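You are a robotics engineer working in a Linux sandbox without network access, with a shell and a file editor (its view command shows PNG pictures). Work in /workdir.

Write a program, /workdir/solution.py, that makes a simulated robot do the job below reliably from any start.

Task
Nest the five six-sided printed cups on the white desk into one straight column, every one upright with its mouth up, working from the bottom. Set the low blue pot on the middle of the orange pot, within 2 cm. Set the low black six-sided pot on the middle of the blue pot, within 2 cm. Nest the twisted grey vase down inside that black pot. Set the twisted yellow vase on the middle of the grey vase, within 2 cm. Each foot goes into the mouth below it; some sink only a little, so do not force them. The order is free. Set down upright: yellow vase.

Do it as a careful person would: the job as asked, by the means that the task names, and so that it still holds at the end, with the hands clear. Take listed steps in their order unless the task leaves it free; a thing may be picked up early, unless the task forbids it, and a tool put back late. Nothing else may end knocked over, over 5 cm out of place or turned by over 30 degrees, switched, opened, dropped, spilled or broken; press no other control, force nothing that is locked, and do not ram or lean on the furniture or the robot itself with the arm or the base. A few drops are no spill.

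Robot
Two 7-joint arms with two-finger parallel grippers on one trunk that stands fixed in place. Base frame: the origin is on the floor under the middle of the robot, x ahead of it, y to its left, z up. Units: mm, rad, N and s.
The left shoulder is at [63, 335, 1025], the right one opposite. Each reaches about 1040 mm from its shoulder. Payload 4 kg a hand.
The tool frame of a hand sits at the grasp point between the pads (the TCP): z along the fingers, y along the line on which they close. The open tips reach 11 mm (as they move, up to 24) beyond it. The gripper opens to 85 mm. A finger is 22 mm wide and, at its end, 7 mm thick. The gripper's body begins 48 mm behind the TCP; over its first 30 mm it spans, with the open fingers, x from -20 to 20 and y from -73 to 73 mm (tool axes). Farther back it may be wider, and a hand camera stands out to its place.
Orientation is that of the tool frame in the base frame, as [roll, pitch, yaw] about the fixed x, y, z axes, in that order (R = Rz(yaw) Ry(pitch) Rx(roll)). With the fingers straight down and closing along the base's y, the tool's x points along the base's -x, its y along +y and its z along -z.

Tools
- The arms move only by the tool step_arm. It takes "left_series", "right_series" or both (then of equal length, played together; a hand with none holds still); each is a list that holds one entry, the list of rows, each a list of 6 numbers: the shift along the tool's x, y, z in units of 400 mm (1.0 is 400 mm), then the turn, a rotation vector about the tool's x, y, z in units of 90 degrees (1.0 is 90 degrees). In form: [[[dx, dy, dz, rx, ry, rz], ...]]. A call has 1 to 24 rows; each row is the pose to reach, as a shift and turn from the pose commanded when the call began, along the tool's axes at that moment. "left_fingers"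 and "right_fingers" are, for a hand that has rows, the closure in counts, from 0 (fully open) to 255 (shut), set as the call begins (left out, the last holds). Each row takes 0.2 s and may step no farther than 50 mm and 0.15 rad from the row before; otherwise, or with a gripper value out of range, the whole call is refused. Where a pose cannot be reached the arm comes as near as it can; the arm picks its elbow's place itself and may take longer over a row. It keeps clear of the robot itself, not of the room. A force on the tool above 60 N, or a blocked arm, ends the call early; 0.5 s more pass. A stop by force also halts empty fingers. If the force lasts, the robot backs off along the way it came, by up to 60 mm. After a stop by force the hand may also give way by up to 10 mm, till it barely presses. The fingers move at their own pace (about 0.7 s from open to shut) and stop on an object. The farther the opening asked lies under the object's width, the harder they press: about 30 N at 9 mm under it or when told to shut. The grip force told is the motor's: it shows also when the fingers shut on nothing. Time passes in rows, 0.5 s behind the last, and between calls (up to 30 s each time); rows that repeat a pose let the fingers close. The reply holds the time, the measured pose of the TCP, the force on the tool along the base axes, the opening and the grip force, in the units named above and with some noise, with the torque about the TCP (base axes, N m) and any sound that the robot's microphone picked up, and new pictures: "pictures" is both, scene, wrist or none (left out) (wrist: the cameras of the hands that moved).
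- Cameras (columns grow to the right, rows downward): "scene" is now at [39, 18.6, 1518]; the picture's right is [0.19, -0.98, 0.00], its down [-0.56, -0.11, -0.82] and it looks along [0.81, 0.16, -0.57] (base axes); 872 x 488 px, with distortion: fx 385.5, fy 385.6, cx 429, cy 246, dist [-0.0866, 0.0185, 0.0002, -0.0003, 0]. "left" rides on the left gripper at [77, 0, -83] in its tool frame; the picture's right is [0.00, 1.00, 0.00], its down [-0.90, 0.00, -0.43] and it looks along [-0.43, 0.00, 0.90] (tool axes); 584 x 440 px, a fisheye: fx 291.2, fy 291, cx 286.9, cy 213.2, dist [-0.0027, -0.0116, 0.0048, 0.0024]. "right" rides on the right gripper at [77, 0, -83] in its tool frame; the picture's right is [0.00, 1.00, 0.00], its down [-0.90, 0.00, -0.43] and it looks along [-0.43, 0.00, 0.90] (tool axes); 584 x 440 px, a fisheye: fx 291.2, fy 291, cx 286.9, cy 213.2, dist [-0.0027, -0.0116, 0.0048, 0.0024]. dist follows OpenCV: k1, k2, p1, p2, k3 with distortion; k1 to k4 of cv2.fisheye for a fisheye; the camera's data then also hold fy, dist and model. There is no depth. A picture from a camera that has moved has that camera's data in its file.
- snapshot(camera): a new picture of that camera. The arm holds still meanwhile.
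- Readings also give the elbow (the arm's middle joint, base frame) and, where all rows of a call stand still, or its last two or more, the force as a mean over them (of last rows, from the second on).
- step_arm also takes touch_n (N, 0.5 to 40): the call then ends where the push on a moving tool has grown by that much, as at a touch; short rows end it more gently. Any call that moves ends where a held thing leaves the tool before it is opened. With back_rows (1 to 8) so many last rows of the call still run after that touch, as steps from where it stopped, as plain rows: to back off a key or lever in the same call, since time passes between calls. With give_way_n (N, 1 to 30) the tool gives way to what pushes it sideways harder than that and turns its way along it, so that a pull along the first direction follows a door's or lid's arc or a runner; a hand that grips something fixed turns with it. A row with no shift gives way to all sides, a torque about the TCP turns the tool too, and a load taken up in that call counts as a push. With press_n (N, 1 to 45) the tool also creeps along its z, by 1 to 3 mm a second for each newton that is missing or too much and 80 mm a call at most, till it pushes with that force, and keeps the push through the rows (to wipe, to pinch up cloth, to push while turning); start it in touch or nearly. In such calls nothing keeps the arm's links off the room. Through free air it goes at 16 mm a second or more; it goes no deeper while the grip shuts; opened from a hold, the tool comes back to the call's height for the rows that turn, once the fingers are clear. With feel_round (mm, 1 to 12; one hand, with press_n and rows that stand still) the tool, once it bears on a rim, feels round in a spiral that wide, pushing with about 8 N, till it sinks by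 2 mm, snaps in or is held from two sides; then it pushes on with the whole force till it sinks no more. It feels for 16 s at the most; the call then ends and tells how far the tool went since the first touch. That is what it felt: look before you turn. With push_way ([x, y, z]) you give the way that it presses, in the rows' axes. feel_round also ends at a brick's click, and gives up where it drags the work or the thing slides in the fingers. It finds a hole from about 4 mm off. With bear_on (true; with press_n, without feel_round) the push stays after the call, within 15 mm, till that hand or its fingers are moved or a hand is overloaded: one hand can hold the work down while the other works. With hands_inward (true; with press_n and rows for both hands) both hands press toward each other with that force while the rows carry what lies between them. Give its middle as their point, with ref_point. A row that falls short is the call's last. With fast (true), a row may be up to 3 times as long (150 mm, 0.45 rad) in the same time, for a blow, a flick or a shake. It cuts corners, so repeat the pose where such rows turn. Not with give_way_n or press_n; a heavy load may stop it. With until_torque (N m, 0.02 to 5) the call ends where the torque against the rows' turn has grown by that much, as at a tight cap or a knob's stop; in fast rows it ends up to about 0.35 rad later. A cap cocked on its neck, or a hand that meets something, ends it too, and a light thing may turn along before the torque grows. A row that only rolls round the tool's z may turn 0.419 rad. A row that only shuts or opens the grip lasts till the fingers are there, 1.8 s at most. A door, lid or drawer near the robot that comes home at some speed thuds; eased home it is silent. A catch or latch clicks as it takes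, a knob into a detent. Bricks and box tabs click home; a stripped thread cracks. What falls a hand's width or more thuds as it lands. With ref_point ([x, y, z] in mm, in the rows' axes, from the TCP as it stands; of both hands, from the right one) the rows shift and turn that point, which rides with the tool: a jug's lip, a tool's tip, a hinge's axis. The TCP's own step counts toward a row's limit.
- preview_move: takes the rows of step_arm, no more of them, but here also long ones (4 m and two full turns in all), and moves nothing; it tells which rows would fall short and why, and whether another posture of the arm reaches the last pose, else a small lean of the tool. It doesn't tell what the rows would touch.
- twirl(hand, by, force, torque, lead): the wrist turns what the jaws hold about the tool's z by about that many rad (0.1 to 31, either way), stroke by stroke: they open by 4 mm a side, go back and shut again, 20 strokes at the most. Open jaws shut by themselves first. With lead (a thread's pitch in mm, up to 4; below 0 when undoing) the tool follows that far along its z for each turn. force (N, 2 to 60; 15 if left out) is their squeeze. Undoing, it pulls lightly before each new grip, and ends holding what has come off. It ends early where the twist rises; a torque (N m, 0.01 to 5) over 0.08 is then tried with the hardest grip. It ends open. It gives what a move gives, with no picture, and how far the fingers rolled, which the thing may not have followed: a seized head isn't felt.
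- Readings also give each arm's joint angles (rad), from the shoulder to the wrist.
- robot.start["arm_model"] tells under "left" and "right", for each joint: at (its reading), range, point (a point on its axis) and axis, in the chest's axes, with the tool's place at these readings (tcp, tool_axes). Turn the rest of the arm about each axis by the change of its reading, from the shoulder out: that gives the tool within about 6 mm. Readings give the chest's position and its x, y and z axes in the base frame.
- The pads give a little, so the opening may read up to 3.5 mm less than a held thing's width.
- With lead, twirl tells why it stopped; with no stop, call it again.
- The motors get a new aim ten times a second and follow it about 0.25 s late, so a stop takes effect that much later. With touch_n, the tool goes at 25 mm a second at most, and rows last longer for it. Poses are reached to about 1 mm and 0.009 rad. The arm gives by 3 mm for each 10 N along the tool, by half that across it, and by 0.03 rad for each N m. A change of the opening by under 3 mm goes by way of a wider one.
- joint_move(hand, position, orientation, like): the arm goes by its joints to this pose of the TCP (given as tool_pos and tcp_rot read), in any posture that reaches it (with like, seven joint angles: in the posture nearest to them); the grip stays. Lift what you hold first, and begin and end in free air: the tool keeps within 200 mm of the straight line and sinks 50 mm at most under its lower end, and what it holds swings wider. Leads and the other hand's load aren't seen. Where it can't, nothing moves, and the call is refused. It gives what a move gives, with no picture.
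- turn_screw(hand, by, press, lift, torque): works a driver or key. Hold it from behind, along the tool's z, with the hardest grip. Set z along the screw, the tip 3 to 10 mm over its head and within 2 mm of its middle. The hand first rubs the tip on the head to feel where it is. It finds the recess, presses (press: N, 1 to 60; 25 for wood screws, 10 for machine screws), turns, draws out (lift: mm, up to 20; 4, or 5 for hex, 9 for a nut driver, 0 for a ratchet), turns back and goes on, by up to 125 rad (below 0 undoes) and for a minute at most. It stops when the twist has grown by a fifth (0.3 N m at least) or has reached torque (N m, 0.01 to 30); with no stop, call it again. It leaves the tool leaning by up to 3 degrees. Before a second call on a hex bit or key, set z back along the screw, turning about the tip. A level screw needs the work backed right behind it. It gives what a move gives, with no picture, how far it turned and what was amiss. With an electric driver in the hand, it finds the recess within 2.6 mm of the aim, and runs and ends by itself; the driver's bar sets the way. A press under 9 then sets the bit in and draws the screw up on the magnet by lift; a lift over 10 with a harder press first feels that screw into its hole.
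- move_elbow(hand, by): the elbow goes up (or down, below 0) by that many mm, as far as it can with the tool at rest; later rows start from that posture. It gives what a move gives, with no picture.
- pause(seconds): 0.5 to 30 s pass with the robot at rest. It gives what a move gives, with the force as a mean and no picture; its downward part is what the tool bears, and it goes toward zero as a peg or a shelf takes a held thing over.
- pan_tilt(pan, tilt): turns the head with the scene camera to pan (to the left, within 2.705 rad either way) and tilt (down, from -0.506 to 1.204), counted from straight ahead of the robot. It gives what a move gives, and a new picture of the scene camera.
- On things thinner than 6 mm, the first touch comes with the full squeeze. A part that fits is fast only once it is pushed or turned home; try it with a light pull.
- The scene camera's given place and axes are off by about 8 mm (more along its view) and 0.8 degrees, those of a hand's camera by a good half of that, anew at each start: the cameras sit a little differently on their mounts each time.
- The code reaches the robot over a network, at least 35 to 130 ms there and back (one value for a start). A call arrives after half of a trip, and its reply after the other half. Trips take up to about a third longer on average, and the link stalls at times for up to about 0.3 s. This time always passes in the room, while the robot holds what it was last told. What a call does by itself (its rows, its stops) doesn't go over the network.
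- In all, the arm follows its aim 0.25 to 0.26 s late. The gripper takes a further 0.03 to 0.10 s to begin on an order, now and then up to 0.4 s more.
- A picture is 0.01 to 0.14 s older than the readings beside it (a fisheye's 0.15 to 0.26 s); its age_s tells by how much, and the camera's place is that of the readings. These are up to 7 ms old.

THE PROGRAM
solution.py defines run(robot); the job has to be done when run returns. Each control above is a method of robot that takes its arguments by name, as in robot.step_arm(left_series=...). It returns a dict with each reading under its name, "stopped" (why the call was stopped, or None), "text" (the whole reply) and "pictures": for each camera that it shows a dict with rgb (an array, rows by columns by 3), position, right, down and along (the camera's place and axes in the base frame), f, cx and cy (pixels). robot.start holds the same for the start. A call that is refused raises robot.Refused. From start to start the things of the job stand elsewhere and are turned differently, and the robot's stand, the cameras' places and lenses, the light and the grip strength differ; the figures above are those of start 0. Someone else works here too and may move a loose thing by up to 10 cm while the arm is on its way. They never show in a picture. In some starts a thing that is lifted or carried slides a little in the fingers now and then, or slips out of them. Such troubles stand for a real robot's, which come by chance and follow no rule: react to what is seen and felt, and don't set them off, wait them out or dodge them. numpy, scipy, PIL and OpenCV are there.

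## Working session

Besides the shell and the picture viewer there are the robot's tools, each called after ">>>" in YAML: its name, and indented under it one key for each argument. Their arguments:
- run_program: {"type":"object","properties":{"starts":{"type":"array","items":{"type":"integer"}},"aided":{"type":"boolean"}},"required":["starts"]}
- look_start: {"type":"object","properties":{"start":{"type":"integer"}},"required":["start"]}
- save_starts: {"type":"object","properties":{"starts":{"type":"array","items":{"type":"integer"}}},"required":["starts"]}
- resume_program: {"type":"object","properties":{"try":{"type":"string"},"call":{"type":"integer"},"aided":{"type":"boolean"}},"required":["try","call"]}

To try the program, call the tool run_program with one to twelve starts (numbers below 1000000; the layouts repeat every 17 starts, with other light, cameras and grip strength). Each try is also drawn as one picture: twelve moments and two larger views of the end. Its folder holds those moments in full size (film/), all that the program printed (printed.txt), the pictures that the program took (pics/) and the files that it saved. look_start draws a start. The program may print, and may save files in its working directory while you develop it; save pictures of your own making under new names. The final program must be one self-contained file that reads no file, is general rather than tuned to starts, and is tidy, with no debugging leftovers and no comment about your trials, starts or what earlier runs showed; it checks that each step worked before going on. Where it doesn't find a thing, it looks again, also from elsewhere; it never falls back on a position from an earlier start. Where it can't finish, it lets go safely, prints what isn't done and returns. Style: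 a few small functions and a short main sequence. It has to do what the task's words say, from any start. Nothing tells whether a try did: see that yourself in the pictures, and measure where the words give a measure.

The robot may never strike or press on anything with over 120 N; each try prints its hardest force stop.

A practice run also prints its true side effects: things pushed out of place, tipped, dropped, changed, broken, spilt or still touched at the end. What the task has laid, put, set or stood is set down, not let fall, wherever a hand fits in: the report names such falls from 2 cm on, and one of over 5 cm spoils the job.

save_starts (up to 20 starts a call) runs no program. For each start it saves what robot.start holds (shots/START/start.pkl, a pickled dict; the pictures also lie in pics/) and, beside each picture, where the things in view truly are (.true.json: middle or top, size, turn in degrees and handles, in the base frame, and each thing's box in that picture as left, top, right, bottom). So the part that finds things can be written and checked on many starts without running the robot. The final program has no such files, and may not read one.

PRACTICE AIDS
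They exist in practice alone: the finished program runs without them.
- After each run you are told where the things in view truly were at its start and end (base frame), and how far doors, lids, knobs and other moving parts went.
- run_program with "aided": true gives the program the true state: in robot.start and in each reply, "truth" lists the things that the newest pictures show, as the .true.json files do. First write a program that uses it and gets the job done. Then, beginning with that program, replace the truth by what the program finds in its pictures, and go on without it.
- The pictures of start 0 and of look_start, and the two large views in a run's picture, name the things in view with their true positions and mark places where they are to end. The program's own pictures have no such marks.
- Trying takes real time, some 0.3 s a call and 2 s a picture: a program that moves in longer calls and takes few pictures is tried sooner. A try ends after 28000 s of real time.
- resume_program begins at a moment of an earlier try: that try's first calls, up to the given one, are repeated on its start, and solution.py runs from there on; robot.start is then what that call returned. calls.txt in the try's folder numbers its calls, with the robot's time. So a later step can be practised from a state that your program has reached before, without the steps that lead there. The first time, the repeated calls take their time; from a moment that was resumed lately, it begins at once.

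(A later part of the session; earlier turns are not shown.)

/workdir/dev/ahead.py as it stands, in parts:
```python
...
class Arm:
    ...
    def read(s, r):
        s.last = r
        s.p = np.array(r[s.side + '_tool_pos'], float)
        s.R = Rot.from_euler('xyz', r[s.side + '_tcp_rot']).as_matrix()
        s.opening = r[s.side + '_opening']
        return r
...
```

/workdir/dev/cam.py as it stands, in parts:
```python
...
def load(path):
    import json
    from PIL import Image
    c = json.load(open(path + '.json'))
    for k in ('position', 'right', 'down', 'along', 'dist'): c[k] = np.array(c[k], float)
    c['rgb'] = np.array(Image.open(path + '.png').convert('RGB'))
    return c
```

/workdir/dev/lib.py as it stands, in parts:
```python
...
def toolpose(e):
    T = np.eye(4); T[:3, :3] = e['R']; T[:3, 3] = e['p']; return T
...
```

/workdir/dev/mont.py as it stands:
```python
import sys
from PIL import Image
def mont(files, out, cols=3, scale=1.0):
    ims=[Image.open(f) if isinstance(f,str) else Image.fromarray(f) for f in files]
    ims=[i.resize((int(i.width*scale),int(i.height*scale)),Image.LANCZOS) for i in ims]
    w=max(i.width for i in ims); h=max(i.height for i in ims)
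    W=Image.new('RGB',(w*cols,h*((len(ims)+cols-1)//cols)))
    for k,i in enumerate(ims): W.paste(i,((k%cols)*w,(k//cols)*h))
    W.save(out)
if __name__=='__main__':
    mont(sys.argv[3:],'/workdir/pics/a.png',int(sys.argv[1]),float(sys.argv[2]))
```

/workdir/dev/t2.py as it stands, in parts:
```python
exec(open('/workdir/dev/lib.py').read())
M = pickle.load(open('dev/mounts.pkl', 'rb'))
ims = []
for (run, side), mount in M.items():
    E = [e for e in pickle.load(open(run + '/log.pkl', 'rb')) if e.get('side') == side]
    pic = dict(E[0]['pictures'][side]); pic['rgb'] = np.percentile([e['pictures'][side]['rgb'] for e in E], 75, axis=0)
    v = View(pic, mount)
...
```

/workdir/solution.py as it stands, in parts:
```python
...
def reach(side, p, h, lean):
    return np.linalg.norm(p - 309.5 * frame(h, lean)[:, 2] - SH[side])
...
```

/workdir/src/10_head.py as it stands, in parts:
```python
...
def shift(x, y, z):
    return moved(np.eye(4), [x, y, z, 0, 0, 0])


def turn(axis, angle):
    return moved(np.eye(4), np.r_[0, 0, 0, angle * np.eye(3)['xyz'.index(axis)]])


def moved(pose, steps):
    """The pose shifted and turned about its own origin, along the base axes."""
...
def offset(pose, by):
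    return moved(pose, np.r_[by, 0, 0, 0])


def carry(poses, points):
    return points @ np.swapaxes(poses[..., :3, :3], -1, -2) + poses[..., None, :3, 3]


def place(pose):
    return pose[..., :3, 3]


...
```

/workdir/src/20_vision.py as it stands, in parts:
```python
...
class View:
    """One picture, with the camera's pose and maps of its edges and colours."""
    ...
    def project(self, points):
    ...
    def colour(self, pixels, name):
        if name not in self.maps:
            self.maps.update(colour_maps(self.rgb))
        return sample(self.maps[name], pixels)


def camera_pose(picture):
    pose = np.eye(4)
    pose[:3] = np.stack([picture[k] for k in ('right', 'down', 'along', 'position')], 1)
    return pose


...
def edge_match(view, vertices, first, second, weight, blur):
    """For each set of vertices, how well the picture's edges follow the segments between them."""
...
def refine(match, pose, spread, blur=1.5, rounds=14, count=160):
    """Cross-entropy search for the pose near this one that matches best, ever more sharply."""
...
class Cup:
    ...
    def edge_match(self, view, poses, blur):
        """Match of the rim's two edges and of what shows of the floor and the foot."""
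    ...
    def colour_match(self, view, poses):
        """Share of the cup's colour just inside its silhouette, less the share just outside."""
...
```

View /workdir/pics/a.png

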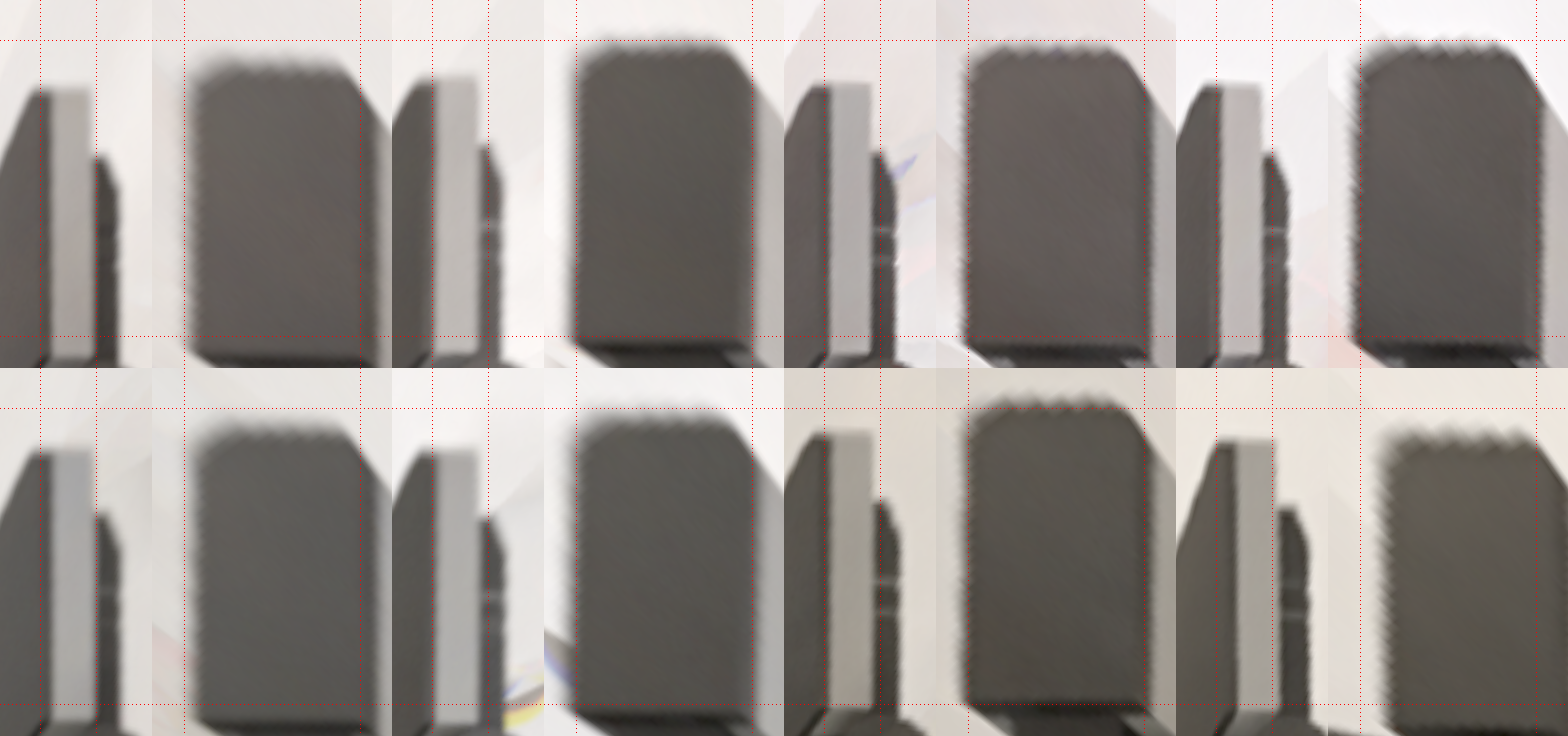

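```bash
cd /workdir; cat > dev/t3.py <<'EOF'
exec(open('/workdir/dev/lib.py').read())
M = pickle.load(open('dev/mounts.pkl', 'rb'))
def segs(q):
    return np.array([[(q[0], 42.6, -26), (q[0], 42.6, 4)], [(-5, 42.6, q[1]), (5, 42.6, q[1])], [(7.5, 43, q[2]), (7.5, 49, q[2])],
                     [(11, q[3], -26), (11, q[3], 4)], [(11, q[4], -26), (11, q[4], 4)], [(11, q[5], -26), (11, q[5], -8)], [(11, 44, q[6]), (11, 48.5, q[6])]])
def verts(q):
    S = segs(q); S = np.concatenate([S, S * [1, -1, 1]])
    V = np.concatenate([np.linspace(a, b, 9) for a, b in S]); i = np.flatnonzero(np.arange(len(V)) % 9 < 8)
    return V, i
views = []
for (run, side), mount in M.items():
    E = [e for e in pickle.load(open(run + '/log.pkl', 'rb')) if e.get('side') == side]
    pic = dict(E[0]['pictures'][side]); pic['rgb'] = np.percentile([e['pictures'][side]['rgb'] for e in E], 75, axis=0)
    views.append([View(pic, np.eye(4)), np.linalg.inv(mount), np.linalg.inv(mount), E, side])
q = np.array([-10.8, 10, 9.8, 43.6, 48.9, 51.7, -28.3])
def m(v, q):
    V, i = verts(q)
    return lambda P, b: edge_match(v, carry(P, V), i, i + 1, np.ones(len(i)), b)
for it in range(5):
    for w in views: w[1], s = refine(m(w[0], q), w[2], [1.5, 1.5, 1.5, 0, 0, .008], 1.5, count=300); w[5:] = [s]
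    D = np.array([(np.linalg.inv(w[2]) @ w[1])[:3, 3] for w in views])
    print(q, [round(w[5], 2) for w in views], D.mean(0))
    for k in range(len(q)):
        c = np.arange(-1, 1.01, 0.05); sc = [sum(m(w[0], q + d * np.eye(len(q))[k])(w[1][None], 0.35)[0] for w in views) for d in c]
        q[k] += c[np.argmax(sc)]
print(D)
for w in views:
    R = []
    for e in w[3]:
        pic = e['pictures'][w[4]]; v = View(pic, np.eye(4)); p0 = np.linalg.inv(camera_pose(pic)) @ toolpose(e)
        p, s = refine(m(v, q), p0, [5, 5, 5, 0, 0, .008], 3, rounds=20, count=600)
        R.append(np.r_[(np.linalg.inv(w[2]) @ p)[:3, 3], s])
    print(np.array(R).T)
EOF
python3 dev/t3.py
```

```text
[-10.8  10.    9.8  43.6  48.9  51.7 -28.3] [0.88, 0.86, 0.88, 0.86] [ 0.27 -0.01  0.29]
[-11.35   9.55  10.45  43.55  48.7   52.   -28.4 ] [0.91, 0.93, 0.92, 0.91] [ 0.26 -0.    0.31]
[-11.3    9.55  10.45  43.55  48.7   52.05 -28.4 ] [0.91, 0.93, 0.92, 0.92] [ 0.25 -0.    0.32]
[-11.3    9.5   10.45  43.55  48.7   52.05 -28.4 ] [0.91, 0.93, 0.92, 0.92] [ 0.24 -0.    0.33]
[-11.3    9.5   10.45  43.55  48.7   52.05 -28.4 ] [0.91, 0.93, 0.92, 0.92] [ 0.24 -0.    0.33]
[[-0.06 -0.57  0.12]
 [-0.35 -0.05  0.62]
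 [ 0.21 -0.41 -0.02]
 [ 1.18  1.02  0.6 ]]
[[-0.06 -0.08 -0.11 -0.05 -0.07 -0.1  -0.14 -0.1  -0.1  -0.07 -0.09 -0.07 -0.07]
 [-0.65 -0.65 -0.67 -0.67 -0.67 -0.67 -0.69 -0.66 -0.68 -0.66 -0.7  -0.64 -0.66]
 [ 0.08  0.09  0.11  0.09  0.1   0.1   0.21  0.13  0.14  0.07  0.15  0.06  0.12]
 [ 0.84  0.93  0.91  0.85  0.9   0.83  0.89  0.92  0.91  0.9   0.88  0.86  0.91]]
[[-0.34 -0.35 -0.38 -0.4  -0.38 -0.34 -0.41 -0.35 -0.35]
 [-0.06 -0.1  -0.11 -0.03 -0.07 -0.05 -0.09 -0.03 -0.04]
 [ 0.69  0.78  0.8   0.78  0.81  0.78  0.83  0.88  0.74]
 [ 0.87  0.93  0.87  0.9   0.91  0.91  0.87  0.9   0.91]]
[[ 0.32  0.32  0.24  0.33  0.31  0.28  0.24  0.26  0.28  0.29  0.23  0.29  0.37]
 [-0.55 -0.57 -0.51 -0.53 -0.53 -0.51 -0.56 -0.52 -0.53 -0.53 -0.54 -0.54 -0.61]
 [ 0.17  0.11  0.14  0.13  0.13  0.13  0.13  0.19  0.16  0.14  0.12  0.25  0.15]
 [ 0.83  0.87  0.89  0.85  0.89  0.89  0.88  0.82  0.84  0.9   0.9   0.85  0.88]]
[[1.09 1.13 1.09 1.06 1.09 1.09 1.05 1.12 1.1 ]
 [1.02 1.02 1.06 0.99 1.01 1.   1.02 1.06 1.01]
 [0.54 0.48 0.44 0.58 0.48 0.51 0.5  0.5  0.47]
 [0.84 0.91 0.87 0.88 0.89 0.92 0.86 0.91 0.88]]
```

```bash
cd /workdir; cat >> src/20_vision.py <<'EOF'
def find(cup, view, poses, spread):
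    """The best fit of the cup that starts from one of these poses, and its score."""
    middles = view.project(carry(poses, np.array([[0, 0, -0.1 * cup.height]])))
    poses = poses[view.colour(middles, cup.name)[:, 0] > 0.15]
    if not len(poses):
        return None, 0.0
    rough = np.concatenate([cup.colour_match(view, poses[i:i + 5000]) for i in range(0, len(poses), 5000)])
    fits = [(None, 0.0)]
    while len(fits) < 4 and rough.max() > 0.25:
        start = poses[rough.argmax()]
        rough[np.linalg.norm(place(poses) - place(start), axis=1) < 20] = 0
        pose, _ = refine(lambda p, blur: cup.edge_match(view, p, blur) + 0.4 * cup.colour_match(view, p),
                         start, spread, blur=2.5, rounds=7, count=300)
        fits.append(fit(cup, view, pose, np.minimum(spread, [1, 1, 1, 0.03, 0.03, 0.05]), blur=1.0))
    return max(fits, key=lambda found: found[1])


def fit(cup, view, pose, spread, blur=1.5):
    """The cup's pose near this one, and a score that needs both its edges and its colour."""
    pose, edges = refine(lambda p, width: cup.edge_match(view, p, width), pose, spread, blur)
    return pose, edges * float(np.clip(2 * cup.colour_match(view, pose[None])[0], 0, 1))


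def grid(pose, reach, step):
    """Copies of the pose on a level grid around it."""
    x, y = np.meshgrid(np.arange(-reach[0], reach[0] + 1, step), np.arange(-reach[1], reach[1] + 1, step))
    return moved(pose, np.c_[x.ravel(), y.ravel(), np.zeros((x.size, 4))])


def fit_fingers(picture, mount):
    """The hand camera's true place on the tool, from the edges of the open fingers."""
    lines = np.array([[(-11, 42.6, -26), (-11, 42.6, 4)], [(-5, 42.6, 9.8), (5, 42.6, 9.8)],
                      [(7.7, 43, 10.7), (7.7, 49, 10.7)], [(11.2, 43.5, -26), (11.2, 43.5, 4)],
                      [(11.2, 48.7, -26), (11.2, 48.7, 4)], [(11.2, 52, -26), (11.2, 52, -8)],
                      [(11.2, 44, -28.1), (11.2, 48.5, -28.1)]])
    points = np.concatenate([np.linspace(a, b, 9) for a, b in np.concatenate([lines, lines * [1, -1, 1]])])
    first = np.flatnonzero(np.arange(len(points)) % 9 < 8)
    view = View(picture, np.eye(4))
    tool, score = refine(lambda p, blur: edge_match(view, carry(p, points), first, first + 1, np.ones(len(first)), blur),
                         np.linalg.inv(mount), [5, 5, 5, 0, 0, 0.008], blur=3, rounds=20, count=600)
    return np.linalg.inv(tool), score


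EOF
cat > src/30_arm.py <<'EOF'
# ---------------------------------------------------------------- the arms

class Trouble(Exception):
    """A step did not work."""


def hand(heading, lean):
    """Tool axes with the fingers leaning from straight down towards a heading, camera on top."""
    return turn('z', heading) @ turn('y', -lean) @ turn('x', np.pi)


def between(start, end, step):
    """Evenly spaced poses from start to end, within a row's limits."""
    change = np.r_[place(end) - place(start), Rotation.from_matrix(end[:3, :3] @ start[:3, :3].T).as_rotvec()]
    count = int(max(np.linalg.norm(change[:3]) / step, np.linalg.norm(change[3:]) / min(0.13, 0.025 * step))) + 1
    return list(moved(start, np.outer(np.arange(1, count + 1) / count, change)))


class Arm:
    def __init__(self, robot, side):
        self.robot, self.side, self.sign = robot, side, 1 if side == 'left' else -1
        self.shoulder = np.array(robot.start['arm_model'][side]['point'][1]) + robot.start['chest position']
        self.rest = shift(500, 450 * self.sign, 1100) @ hand(-0.45 * self.sign, 0.9)
        self.read(robot.start)
        self.aim = self.pose
        self.mount = np.linalg.inv(self.pose) @ camera_pose(robot.start['pictures'][side])
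        self.mount_score = 0.0

    def read(self, reply):
        self.pose = shift(*reply[self.side + '_tool_pos'])
        self.pose[:3, :3] = Rotation.from_euler('xyz', reply[self.side + '_tcp_rot']).as_matrix()
        self.opening = reply[self.side + '_opening']

    def play(self, rows, **options):
        """One call through these tool poses. Tells why it was stopped, if it was."""
        steps = np.linalg.inv(self.aim) @ np.array(rows)
        series = np.c_[place(steps) / 400, Rotation.from_matrix(steps[:, :3, :3]).as_rotvec() / (np.pi / 2)]
        reply = self.robot.step_arm(**{self.side + '_series': [series.tolist()]}, **options)
        self.read(reply)
        miss = place(self.pose) - place(rows[-1])
        if reply['stopped'] or np.linalg.norm(miss) > 4:
            self.aim = self.pose
            return reply['stopped'] or ('it fell short' if np.linalg.norm(miss) > 12 else None)
        self.aim = offset(self.pose, -0.75 * miss)
        return None

    def rows(self, poses, step):
        rows = []
        for pose in poses:
            rows += between(rows[-1] if rows else self.aim, pose, step)
        return rows

    def move(self, *poses, step=40):
        rows = self.rows(poses, step) + [poses[-1]]
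        for i in range(0, len(rows), 24):
            stopped = self.play(rows[i:i + 24])
            if stopped:
                raise Trouble(f'the {self.side} arm stopped: {stopped}')

    def feel(self, pose, step, force):
        """Move until a light touch. Tells whether there was one."""
        rows = self.rows([pose], step)
        return any(self.play(rows[i:i + 24], touch_n=force) for i in range(0, len(rows), 24))

    def fingers(self, counts):
        self.play([self.aim] * 3, **{self.side + '_fingers': counts})

    def look(self):
        picture = self.robot.snapshot(camera=self.side)['pictures'][self.side]
        if self.mount_score < 0.8 and self.opening > 84:
            mount, score = fit_fingers(picture, self.mount)
            if score > max(self.mount_score, 0.5):
                self.mount, self.mount_score = mount, score
        return View(picture, self.pose @ self.mount)

    def unfold(self):
        """Turn the camera to the far side of the hand, the way that the wrist allows."""
        self.move(shift(420, 330 * self.sign, 1150) @ hand(np.pi + 1.7 * self.sign, 0), self.rest)

    def stretch(self, poses):
        """How far the wrist is from the shoulder."""
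        return np.linalg.norm(place(poses) - 309.5 * poses[..., :3, 2] - self.shoulder, axis=-1)


EOF
cat > dev/proxy.py <<'EOF'


class Proxy:
    def __init__(s, robot):
        s.robot, s.start, s.log, s.truth = robot, robot.start, [], robot.start.get('truth')
    def __getattr__(s, name):
        def call(**kw):
            r = getattr(s.robot, name)(**kw)
            s.last = r
            if r.get('truth'): s.truth = r['truth']
            s.log.append(dict(call=name, kw=kw, reply=r))
            return r
        return call
    def short(s):
        return ' | '.join(f"{[int(v) for v in t['centre']]} t{t['tilt']}" for t in (s.truth or []) if 'printed' in t['name'])

_run = run
def run(robot):
    import pickle
    global PROXY
    PROXY = Proxy(robot)
    try: _run(PROXY)
    finally: pickle.dump(dict(start=robot.start, log=PROXY.log), open('log.pkl', 'wb'))
EOF
cat > dev/s1.py <<'EOF'
def run(robot):
    arms = [Arm(robot, k) for k in ('left', 'right')]
    for a in arms: a.unfold()
    for a in arms:
        a.look(); print(a.side, round(a.mount_score, 2), place(a.mount).round(1), end='; ')
    r = robot.pan_tilt(pan=0, tilt=0.75)
    print(r.keys() if 0 else '')
EOF
cat src/[123]*.py dev/s1.py dev/proxy.py > solution.py
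```

```text
(no output)
```

>>> run_program:
  starts: [101,102,103,104,105,106]
  aided: true

```text
start 101: the program ran to its end; ended at 15 s after 7 calls; force stops 0; side effects: none; picture: runs/007_start101/film.png
truly, at the start (base frame, mm): printed pot middle [661.0, 36.0, 817.0], turned 130.0 degrees; printed pot middle [783.0, -55.0, 817.0], turned -152.0 degrees; printed pot middle [745.0, -264.0, 817.0], turned -92.0 degrees; printed vase middle [768.0, 271.0, 829.0], turned -99.0 degrees; printed vase middle [815.0, 59.0, 843.0], turned -168.0 degrees
truly, at the end (base frame, mm): printed pot middle [661.0, 36.0, 817.0], turned 130.0 degrees; printed pot middle [783.0, -55.0, 817.0], turned -152.0 degrees; printed pot middle [745.0, -264.0, 817.0], turned -92.0 degrees; printed vase middle [768.0, 271.0, 829.0], turned -99.0 degrees; printed vase middle [815.0, 59.0, 843.0], turned -168.0 degrees
left 0.83 [ 79.8  -0.8 -84.5]; right 0.88 [ 74.8  -1.7 -73.3];

start 102: the program ran to its end; ended at 15 s after 7 calls; force stops 0; side effects: none; picture: runs/007_start102/film.png
truly, at the start (base frame, mm): printed pot middle [650.0, 21.0, 817.0], turned 30.0 degrees; printed pot middle [794.0, -74.0, 817.0], turned -33.0 degrees; printed pot middle [674.0, -270.0, 817.0], turned 1.0 degrees; printed vase middle [735.0, 294.0, 829.0], turned 18.0 degrees; printed vase middle [783.0, 83.0, 843.0], turned 21.0 degrees
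truly, at the end (base frame, mm): printed pot middle [650.0, 21.0, 817.0], turned 30.0 degrees; printed pot middle [794.0, -74.0, 817.0], turned -33.0 degrees; printed pot middle [674.0, -270.0, 817.0], turned 1.0 degrees; printed vase middle [735.0, 294.0, 829.0], turned 18.0 degrees; printed vase middle [783.0, 83.0, 843.0], turned 21.0 degrees
left 0.88 [ 78.3   0.4 -82.5]; right 0.91 [ 73.6  -1.9 -88.8];

start 103: the program ran to its end; ended at 15 s after 7 calls; force stops 0; side effects: none; picture: runs/007_start103/film.png
truly, at the start (base frame, mm): printed pot middle [850.0, 9.0, 817.0], turned -86.0 degrees; printed pot middle [741.0, -180.0, 817.0], turned -50.0 degrees; printed pot middle [711.0, -331.0, 817.0], turned 61.0 degrees; printed vase middle [728.0, 275.0, 829.0], turned 46.0 degrees; printed vase middle [872.0, -84.0, 843.0], turned -2.0 degrees
truly, at the end (base frame, mm): printed pot middle [850.0, 9.0, 817.0], turned -86.0 degrees; printed pot middle [741.0, -180.0, 817.0], turned -50.0 degrees; printed pot middle [711.0, -331.0, 817.0], turned 61.0 degrees; printed vase middle [728.0, 275.0, 829.0], turned 46.0 degrees; printed vase middle [872.0, -84.0, 843.0], turned -2.0 degrees
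left 0.9 [ 77.1   1.  -78.9]; right 0.86 [ 73.8   3.9 -78.5];

start 104: the program ran to its end; ended at 15 s after 7 calls; force stops 0; side effects: none; picture: runs/007_start104/film.png
truly, at the start (base frame, mm): printed pot middle [787.0, -26.0, 817.0], turned -98.0 degrees; printed pot middle [650.0, -60.0, 817.0], turned -121.0 degrees; printed pot middle [704.0, -319.0, 817.0], turned -88.0 degrees; printed vase middle [660.0, 228.0, 829.0], turned 19.0 degrees; printed vase middle [852.0, 85.0, 843.0], turned 16.0 degrees
truly, at the end (base frame, mm): printed pot middle [787.0, -26.0, 817.0], turned -98.0 degrees; printed pot middle [650.0, -60.0, 817.0], turned -121.0 degrees; printed pot middle [704.0, -319.0, 817.0], turned -88.0 degrees; printed vase middle [660.0, 228.0, 829.0], turned 19.0 degrees; printed vase middle [852.0, 85.0, 843.0], turned 16.0 degrees
left 0.87 [ 80.3   4.1 -83.4]; right 0.87 [ 76.3  -3.8 -85.5];

start 105: the program ran to its end; ended at 15 s after 7 calls; force stops 0; side effects: none; picture: runs/007_start105/film.png
truly, at the start (base frame, mm): printed pot middle [599.0, 346.0, 817.0], turned -62.0 degrees; printed pot middle [586.0, 5.0, 817.0], turned 20.0 degrees; printed pot middle [682.0, -278.0, 817.0], turned 144.0 degrees; printed vase middle [616.0, 213.0, 829.0], turned 32.0 degrees; printed vase middle [714.0, 59.0, 843.0], turned -102.0 degrees
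truly, at the end (base frame, mm): printed pot middle [599.0, 346.0, 817.0], turned -62.0 degrees; printed pot middle [586.0, 5.0, 817.0], turned 20.0 degrees; printed pot middle [682.0, -278.0, 817.0], turned 144.0 degrees; printed vase middle [616.0, 213.0, 829.0], turned 32.0 degrees; printed vase middle [714.0, 59.0, 843.0], turned -102.0 degrees
left 0.85 [ 74.6   0.4 -85.9]; right 0.85 [ 79.4  -0.3 -83.7];

start 106: the program ran to its end; ended at 16 s after 7 calls; force stops 0; side effects: none; picture: runs/007_start106/film.png
truly, at the start (base frame, mm): printed pot middle [715.0, -10.0, 817.0], turned 169.0 degrees; printed pot middle [703.0, -113.0, 817.0], turned 80.0 degrees; printed pot middle [698.0, -285.0, 817.0], turned 35.0 degrees; printed vase middle [683.0, 328.0, 829.0], turned -69.0 degrees; printed vase middle [864.0, -103.0, 843.0], turned 80.0 degrees
truly, at the end (base frame, mm): printed pot middle [715.0, -10.0, 817.0], turned 169.0 degrees; printed pot middle [703.0, -113.0, 817.0], turned 80.0 degrees; printed pot middle [698.0, -285.0, 817.0], turned 35.0 degrees; printed vase middle [683.0, 328.0, 829.0], turned -69.0 degrees; printed vase middle [864.0, -103.0, 843.0], turned 80.0 degrees
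left 0.87 [ 76.   -2.3 -88. ]; right 0.83 [ 78.8  -3.9 -70.7];
```

```bash
cd /workdir && ls -la . src dev runs && cat src/10_head.py src/20_vision.py src/30_arm.py
```

```text
.:
total 52
drwxr-xr-x  8 agent agent  4096 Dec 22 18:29 .
drwxr-xr-x 22 root  root   4096 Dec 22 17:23 ..
drwxr-xr-x  2 agent agent  4096 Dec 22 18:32 dev
drwxr-xr-x  2 agent agent  4096 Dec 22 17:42 pics
drwxr-xr-x 15 agent agent  4096 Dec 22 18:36 runs
drwxr-xr-x 19 agent agent  4096 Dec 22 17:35 shots
-rw-r--r--  1 agent agent 16453 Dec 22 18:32 solution.py
drwxr-xr-x  2 agent agent  4096 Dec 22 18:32 src
drwxr-xr-x  3 agent agent  4096 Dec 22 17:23 start0

dev:
total 3112
drwxr-xr-x 2 agent agent    4096 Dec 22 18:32 .
drwxr-xr-x 8 agent agent    4096 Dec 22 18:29 ..
-rw-r--r-- 1 agent agent    5532 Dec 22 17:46 a1.py
-rw-r--r-- 1 agent agent    4236 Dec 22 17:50 a2.py
-rw-r--r-- 1 agent agent    2111 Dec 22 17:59 a3.py
-rw-r--r-- 1 agent agent    1873 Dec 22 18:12 a4.py
-rw-r--r-- 1 agent agent    2112 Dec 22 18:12 ahead.py
-rw-r--r-- 1 agent agent    1756 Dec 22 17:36 base.py
-rw-r--r-- 1 agent agent    1518 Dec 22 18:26 bundle.pkl
-rw-r--r-- 1 agent agent    7551 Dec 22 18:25 bundle.py
-rw-r--r-- 1 agent agent    1641 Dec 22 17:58 cam.py
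-rw-r--r-- 1 agent agent    1344 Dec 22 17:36 e1.py
-rw-r--r-- 1 agent agent    1834 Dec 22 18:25 fing.py
-rw-r--r-- 1 agent agent    1245 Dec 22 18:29 lib.py
-rw-r--r-- 1 agent agent     557 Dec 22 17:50 mont.py
-rw-r--r-- 1 agent agent     831 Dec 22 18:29 mounts.pkl
-rw-r--r-- 1 agent agent     749 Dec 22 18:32 proxy.py
-rw-r--r-- 1 agent agent     285 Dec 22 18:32 s1.py
-rw-r--r-- 1 agent agent    1992 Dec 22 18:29 t1.py
-rw-r--r-- 1 agent agent    1282 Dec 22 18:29 t2.py
-rw-r--r-- 1 agent agent    1899 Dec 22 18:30 t3.py
-rw-r--r-- 1 agent agent 3085676 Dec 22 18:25 toolcams.pkl

runs:
total 60
drwxr-xr-x 15 agent agent 4096 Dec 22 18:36 .
drwxr-xr-x  8 agent agent 4096 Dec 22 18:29 ..
drwxr-xr-x  4 agent agent 4096 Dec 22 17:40 002_start0
drwxr-xr-x  4 agent agent 4096 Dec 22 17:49 003_start0
drwxr-xr-x  4 agent agent 4096 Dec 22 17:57 004_start0
drwxr-xr-x  4 agent agent 4096 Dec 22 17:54 004_start3
drwxr-xr-x  4 agent agent 4096 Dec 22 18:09 005_start20
drwxr-xr-x  4 agent agent 4096 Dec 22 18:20 006_start21
drwxr-xr-x  4 agent agent 4096 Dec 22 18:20 006_start28
drwxr-xr-x  4 agent agent 4096 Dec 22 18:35 007_start101
drwxr-xr-x  4 agent agent 4096 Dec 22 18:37 007_start102
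drwxr-xr-x  4 agent agent 4096 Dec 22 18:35 007_start103
drwxr-xr-x  4 agent agent 4096 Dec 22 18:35 007_start104
drwxr-xr-x  4 agent agent 4096 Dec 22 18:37 007_start105
drwxr-xr-x  4 agent agent 4096 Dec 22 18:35 007_start106

src:
total 28
drwxr-xr-x 2 agent agent  4096 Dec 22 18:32 .
drwxr-xr-x 8 agent agent  4096 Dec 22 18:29 ..
-rw-r--r-- 1 agent agent  1141 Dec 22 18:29 10_head.py
-rw-r--r-- 1 agent agent 10508 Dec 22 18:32 20_vision.py
-rw-r--r-- 1 agent agent  3770 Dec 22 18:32 30_arm.py
"""Nest five printed cups into one column: orange, blue, black, grey, yellow."""
import cv2
import numpy as np
from scipy.spatial.transform import Rotation

UP = np.array([0.0, 0.0, 1.0])
DESK = 790.0
RNG = np.random.default_rng(0)


# ---------------------------------------------------------------- poses (4 x 4, mm)

def shift(x, y, z):
    return moved(np.eye(4), [x, y, z, 0, 0, 0])


def turn(axis, angle):
    return moved(np.eye(4), np.r_[0, 0, 0, angle * np.eye(3)['xyz'.index(axis)]])


def moved(pose, steps):
    """The pose shifted and turned about its own origin, along the base axes."""
    steps = np.asarray(steps, float)
    out = np.zeros(steps.shape[:-1] + (4, 4)) + pose
    out[..., :3, :3] = Rotation.from_rotvec(steps[..., 3:]).as_matrix() @ pose[:3, :3]
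    out[..., :3, 3] += steps[..., :3]
    return out


def offset(pose, by):
    return moved(pose, np.r_[by, 0, 0, 0])


def carry(poses, points):
    return points @ np.swapaxes(poses[..., :3, :3], -1, -2) + poses[..., None, :3, 3]


def place(pose):
    return pose[..., :3, 3]


def tilt(pose):
    return np.degrees(np.arccos(np.clip(pose[2, 2], -1, 1)))


# ---------------------------------------------------------------- seeing

class View:
    """One picture, with the camera's pose and maps of its edges and colours."""

    def __init__(self, picture, pose=None):
        self.lens = picture
        self.pose = camera_pose(picture) if pose is None else pose
        self.rgb = picture['rgb'].astype(np.float32)
        self.maps = {}

    def project(self, points):
        x, y, z = np.moveaxis((points - place(self.pose)) @ self.pose[:3, :3], -1, 0).astype(np.float32)
        k, r = [float(v) for v in self.lens['dist']], np.hypot(x, y) + 1e-6
        if self.lens['model'] == 'fisheye':
            t = np.arctan2(r, z)
            q = t * t
            bent = t * (1 + q * (k[0] + q * (k[1] + q * (k[2] + q * k[3]))))
        else:
            t = np.minimum(r / np.maximum(z, 1), 3)
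            bent = t * (1 + t * t * (k[0] + t * t * k[1]))
        return np.stack([self.lens['cx'] + self.lens['f'] * bent * x / r,
                         self.lens['cy'] + self.lens['fy'] * bent * y / r], -1)

    def edges(self, pixels, blur):
        """Edge strength times (cos, sin) of twice the edge's direction, blurred by so many pixels."""
        if 'edges' not in self.maps:
            self.maps['edges'] = thin_edges(self.rgb)
        sigma = 1.4 ** round(np.log(max(2 * blur, 1.0)) / np.log(1.4))
        if sigma not in self.maps:
            self.maps[sigma] = cv2.GaussianBlur(self.maps['edges'], (0, 0), sigma) * np.float32(2.5 * sigma)
        return sample(self.maps[sigma], 2 * pixels + 0.5)

    def colour(self, pixels, name):
        if name not in self.maps:
            self.maps.update(colour_maps(self.rgb))
        return sample(self.maps[name], pixels)


def camera_pose(picture):
    pose = np.eye(4)
    pose[:3] = np.stack([picture[k] for k in ('right', 'down', 'along', 'position')], 1)
    return pose


def sample(image, pixels):
    return cv2.remap(image, pixels.astype(np.float32), None, cv2.INTER_LINEAR)


def thin_edges(rgb):
    big = cv2.GaussianBlur(cv2.resize(rgb, None, fx=2, fy=2, interpolation=cv2.INTER_CUBIC), (0, 0), 1.0)
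    gx, gy = cv2.Sobel(big, -1, 1, 0, scale=0.25), cv2.Sobel(big, -1, 0, 1, scale=0.25)
    mean = np.full((1, 3), 1 / 3, np.float32)
    size, angle = cv2.cartToPolar(cv2.transform(gx * gx - gy * gy, mean), cv2.transform(2 * gx * gy, mean))
    size = np.sqrt(size)
    across = np.dstack([np.cos(angle / 2), np.sin(angle / 2)])
    grid = np.dstack(np.meshgrid(*(np.arange(n, dtype=np.float32) for n in size.shape[::-1])))
    ridge = (size >= sample(size, grid + across)) & (size > sample(size, grid - across))
    weight = ridge * size ** 2 / (size ** 2 + 16)
    return np.dstack([weight * np.cos(angle), weight * np.sin(angle)])


def colour_maps(rgb):
    """How well each pixel fits each cup's colour, judged against the white of the desk."""
    def within(value, low, high, soft):
        return np.clip(np.minimum(value - low, high - value) / soft + 0.5, 0, 1)

    rgb = cv2.GaussianBlur(rgb, (0, 0), 0.7)
    pixels = rgb[::4, ::4].reshape(-1, 3)
    level = pixels.min(1)
    white = np.median(pixels[level >= np.percentile(level, 80)], 0)
    hue, saturation, value = cv2.split(cv2.cvtColor(rgb / white, cv2.COLOR_RGB2HSV))
    vivid, plain = within(saturation, 0.35, 2, 0.2), within(saturation * value, -1, 0.13, 0.06)
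    return {'orange': vivid * within(hue, 3, 31, 6) * within(value, 0.15, 9, 0.1),
            'yellow': vivid * within(hue, 34, 66, 6) * within(value, 0.12, 9, 0.1),
            'blue': vivid * within(hue, 205, 245, 10) * within(saturation * value, 0.06, 9, 0.04),
            'black': plain * within(value, -1, 0.42, 0.2),
            'grey': plain * within(value, 0.1, 0.8, 0.1),
            'desk': plain * within(value, 0.7, 9, 0.2)}


def edge_match(view, vertices, first, second, weight, blur):
    """For each set of vertices, how well the picture's edges follow the segments between them."""
    pixels = view.project(vertices)
    a, b = pixels[:, first], pixels[:, second]
    scale = view.lens['f'] / np.linalg.norm(vertices[0].mean(0) - place(view.pose))
    seen = view.edges((a + b) / 2, blur * scale)
    dx, dy = np.moveaxis(b - a, -1, 0)
    along = (seen[..., 0] * (dy * dy - dx * dx) - seen[..., 1] * 2 * dx * dy) / (dx * dx + dy * dy + 1e-6)
    return (np.minimum(along, 1) * weight).sum(-1) / weight.sum(-1)


def refine(match, pose, spread, blur=1.5, rounds=14, count=160):
    """Cross-entropy search for the pose near this one that matches best, ever more sharply."""
    spread = np.maximum(spread, 1e-6)
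    mean, cover = np.zeros(6), np.eye(6)
    for width in np.geomspace(blur, min(blur, 0.3), rounds):
        tries = mean + RNG.normal(size=(count, 6)) @ np.linalg.cholesky(cover).T
        scores = match(moved(pose, tries * spread), width) - 0.002 * (tries ** 2).sum(1)
        best = tries[np.argsort(-scores)[:count // 8]]
        cover = 0.3 * cover + 0.7 * (best - mean).T @ (best - mean) / len(best)
        mean = best.mean(0)
    pose = moved(pose, mean * spread)
    return pose, float(match(pose[None], 0.5)[0])


class Cup:
    """A tapered cup. Its frame sits in the middle of its mouth, with z pointing out of it."""
    ANGLES = np.arange(48) * np.pi / 24
    WALL = 2.9

    def __init__(self, name, height, mouth, foot, lobes=0, twist=0.0):
        self.name, self.height, self.mouth, self.foot = name, height, mouth, foot
        self.lobes, self.period = lobes, 2 * np.pi / (lobes or 6)
        self.pose = None
        self.outline = np.concatenate([self.ring(mouth, 0), self.ring(mouth - self.WALL, 0),
                                       self.ring(foot - 2.6, 3.3 - height, twist), self.ring(foot, -height, twist)])

    def ring(self, radius, z, twist=0.0):
        a = self.ANGLES
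        if self.lobes:
            radius = radius * (1 + 0.062 * np.cos(self.lobes * a - twist))
        else:
            radius = radius * np.cos(np.pi / 6) / np.cos(a % (np.pi / 3) - np.pi / 6)
        return np.stack(np.broadcast_arrays(radius * np.cos(a), radius * np.sin(a), z), -1)

    def facing(self, view, poses):
        """The camera's place in the cup's frame, and how each strip of the wall faces it."""
        eye = np.einsum('kij,ki->kj', poses[:, :3, :3], place(view.pose) - place(poses))
        slope = (self.foot - self.mouth) / self.height
        normals = np.c_[np.cos(self.ANGLES), np.sin(self.ANGLES), np.full(48, slope)]
        return eye, (eye @ normals.T - self.mouth) / np.linalg.norm(eye, axis=1, keepdims=True)

    def edge_match(self, view, poses, blur):
        """Match of the rim's two edges and of what shows of the floor and the foot."""
        eye, facing = self.facing(view, poses)
        above, below = eye[:, 2:] > 0, eye[:, 2:] < -self.height
        floor = self.outline[96:144]
        share = (-floor[0, 2] / np.maximum(eye[:, 2] - floor[0, 2], 1))[:, None, None]
        through = np.linalg.norm(floor[:, :2] + share * (eye[:, None, :2] - floor[:, :2]), axis=-1)
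        weight = np.concatenate(np.broadcast_arrays(
            above | (facing > 0), above, 0.6 * (above & (through < 0.84 * self.mouth)),
            0.6 * (below | (facing > 0.1))), 1) + 1e-6
        index = np.arange(192)
        return edge_match(view, carry(poses, self.outline), index, index - index % 48 + (index + 1) % 48, weight, blur)

    def colour_match(self, view, poses):
        """Share of the cup's colour just inside its silhouette, less the share just outside."""
        eye, facing = self.facing(view, poses)
        down = np.clip(0.5 + 2.5 * facing * np.sign(eye[:, 2:] + self.height / 2), 0, 1)[:, ::2, None]
        shares = []
        for grow in (-0.5 * self.foot, -6, 7):
            top, bottom = self.ring(self.mouth + grow, 0.6 * grow), self.ring(self.foot + grow, -self.height - 0.6 * grow)
            points = top[::2] + down * (bottom - top)[::2]
            shares.append(view.colour(view.project(carry(poses, points)), self.name).mean(1))
        return (shares[0] + shares[1]) / 2 - shares[2]


def find(cup, view, poses, spread):
    """The best fit of the cup that starts from one of these poses, and its score."""
    middles = view.project(carry(poses, np.array([[0, 0, -0.1 * cup.height]])))
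    poses = poses[view.colour(middles, cup.name)[:, 0] > 0.15]
    if not len(poses):
        return None, 0.0
    rough = np.concatenate([cup.colour_match(view, poses[i:i + 5000]) for i in range(0, len(poses), 5000)])
    fits = [(None, 0.0)]
    while len(fits) < 4 and rough.max() > 0.25:
        start = poses[rough.argmax()]
        rough[np.linalg.norm(place(poses) - place(start), axis=1) < 20] = 0
        pose, _ = refine(lambda p, blur: cup.edge_match(view, p, blur) + 0.4 * cup.colour_match(view, p),
                         start, spread, blur=2.5, rounds=7, count=300)
        fits.append(fit(cup, view, pose, np.minimum(spread, [1, 1, 1, 0.03, 0.03, 0.05]), blur=1.0))
    return max(fits, key=lambda found: found[1])


def fit(cup, view, pose, spread, blur=1.5):
    """The cup's pose near this one, and a score that needs both its edges and its colour."""
    pose, edges = refine(lambda p, width: cup.edge_match(view, p, width), pose, spread, blur)
    return pose, edges * float(np.clip(2 * cup.colour_match(view, pose[None])[0], 0, 1))


def grid(pose, reach, step):
    """Copies of the pose on a level grid around it."""
    x, y = np.meshgrid(np.arange(-reach[0], reach[0] + 1, step), np.arange(-reach[1], reach[1] + 1, step))
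    return moved(pose, np.c_[x.ravel(), y.ravel(), np.zeros((x.size, 4))])


def fit_fingers(picture, mount):
    """The hand camera's true place on the tool, from the edges of the open fingers."""
    lines = np.array([[(-11, 42.6, -26), (-11, 42.6, 4)], [(-5, 42.6, 9.8), (5, 42.6, 9.8)],
                      [(7.7, 43, 10.7), (7.7, 49, 10.7)], [(11.2, 43.5, -26), (11.2, 43.5, 4)],
                      [(11.2, 48.7, -26), (11.2, 48.7, 4)], [(11.2, 52, -26), (11.2, 52, -8)],
                      [(11.2, 44, -28.1), (11.2, 48.5, -28.1)]])
    points = np.concatenate([np.linspace(a, b, 9) for a, b in np.concatenate([lines, lines * [1, -1, 1]])])
    first = np.flatnonzero(np.arange(len(points)) % 9 < 8)
    view = View(picture, np.eye(4))
    tool, score = refine(lambda p, blur: edge_match(view, carry(p, points), first, first + 1, np.ones(len(first)), blur),
                         np.linalg.inv(mount), [5, 5, 5, 0, 0, 0.008], blur=3, rounds=20, count=600)
    return np.linalg.inv(tool), score


# ---------------------------------------------------------------- the arms

class Trouble(Exception):
    """A step did not work."""


def hand(heading, lean):
    """Tool axes with the fingers leaning from straight down towards a heading, camera on top."""
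    return turn('z', heading) @ turn('y', -lean) @ turn('x', np.pi)


def between(start, end, step):
    """Evenly spaced poses from start to end, within a row's limits."""
    change = np.r_[place(end) - place(start), Rotation.from_matrix(end[:3, :3] @ start[:3, :3].T).as_rotvec()]
    count = int(max(np.linalg.norm(change[:3]) / step, np.linalg.norm(change[3:]) / min(0.13, 0.025 * step))) + 1
    return list(moved(start, np.outer(np.arange(1, count + 1) / count, change)))


class Arm:
    def __init__(self, robot, side):
        self.robot, self.side, self.sign = robot, side, 1 if side == 'left' else -1
        self.shoulder = np.array(robot.start['arm_model'][side]['point'][1]) + robot.start['chest position']
        self.rest = shift(500, 450 * self.sign, 1100) @ hand(-0.45 * self.sign, 0.9)
        self.read(robot.start)
        self.aim = self.pose
        self.mount = np.linalg.inv(self.pose) @ camera_pose(robot.start['pictures'][side])
        self.mount_score = 0.0

    def read(self, reply):
        self.pose = shift(*reply[self.side + '_tool_pos'])
        self.pose[:3, :3] = Rotation.from_euler('xyz', reply[self.side + '_tcp_rot']).as_matrix()
        self.opening = reply[self.side + '_opening']

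    def play(self, rows, **options):
        """One call through these tool poses. Tells why it was stopped, if it was."""
        steps = np.linalg.inv(self.aim) @ np.array(rows)
        series = np.c_[place(steps) / 400, Rotation.from_matrix(steps[:, :3, :3]).as_rotvec() / (np.pi / 2)]
        reply = self.robot.step_arm(**{self.side + '_series': [series.tolist()]}, **options)
        self.read(reply)
        miss = place(self.pose) - place(rows[-1])
        if reply['stopped'] or np.linalg.norm(miss) > 4:
            self.aim = self.pose
            return reply['stopped'] or ('it fell short' if np.linalg.norm(miss) > 12 else None)
        self.aim = offset(self.pose, -0.75 * miss)
        return None

    def rows(self, poses, step):
        rows = []
        for pose in poses:
            rows += between(rows[-1] if rows else self.aim, pose, step)
        return rows

    def move(self, *poses, step=40):
        rows = self.rows(poses, step) + [poses[-1]]
        for i in range(0, len(rows), 24):
            stopped = self.play(rows[i:i + 24])
            if stopped:
                raise Trouble(f'the {self.side} arm stopped: {stopped}')

    def feel(self, pose, step, force):
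        """Move until a light touch. Tells whether there was one."""
        rows = self.rows([pose], step)
        return any(self.play(rows[i:i + 24], touch_n=force) for i in range(0, len(rows), 24))

    def fingers(self, counts):
        self.play([self.aim] * 3, **{self.side + '_fingers': counts})

    def look(self):
        picture = self.robot.snapshot(camera=self.side)['pictures'][self.side]
        if self.mount_score < 0.8 and self.opening > 84:
            mount, score = fit_fingers(picture, self.mount)
            if score > max(self.mount_score, 0.5):
                self.mount, self.mount_score = mount, score
        return View(picture, self.pose @ self.mount)

    def unfold(self):
        """Turn the camera to the far side of the hand, the way that the wrist allows."""
        self.move(shift(420, 330 * self.sign, 1150) @ hand(np.pi + 1.7 * self.sign, 0), self.rest)

    def stretch(self, poses):
        """How far the wrist is from the shoulder."""
        return np.linalg.norm(place(poses) - 309.5 * poses[..., :3, 2] - self.shoulder, axis=-1)
```

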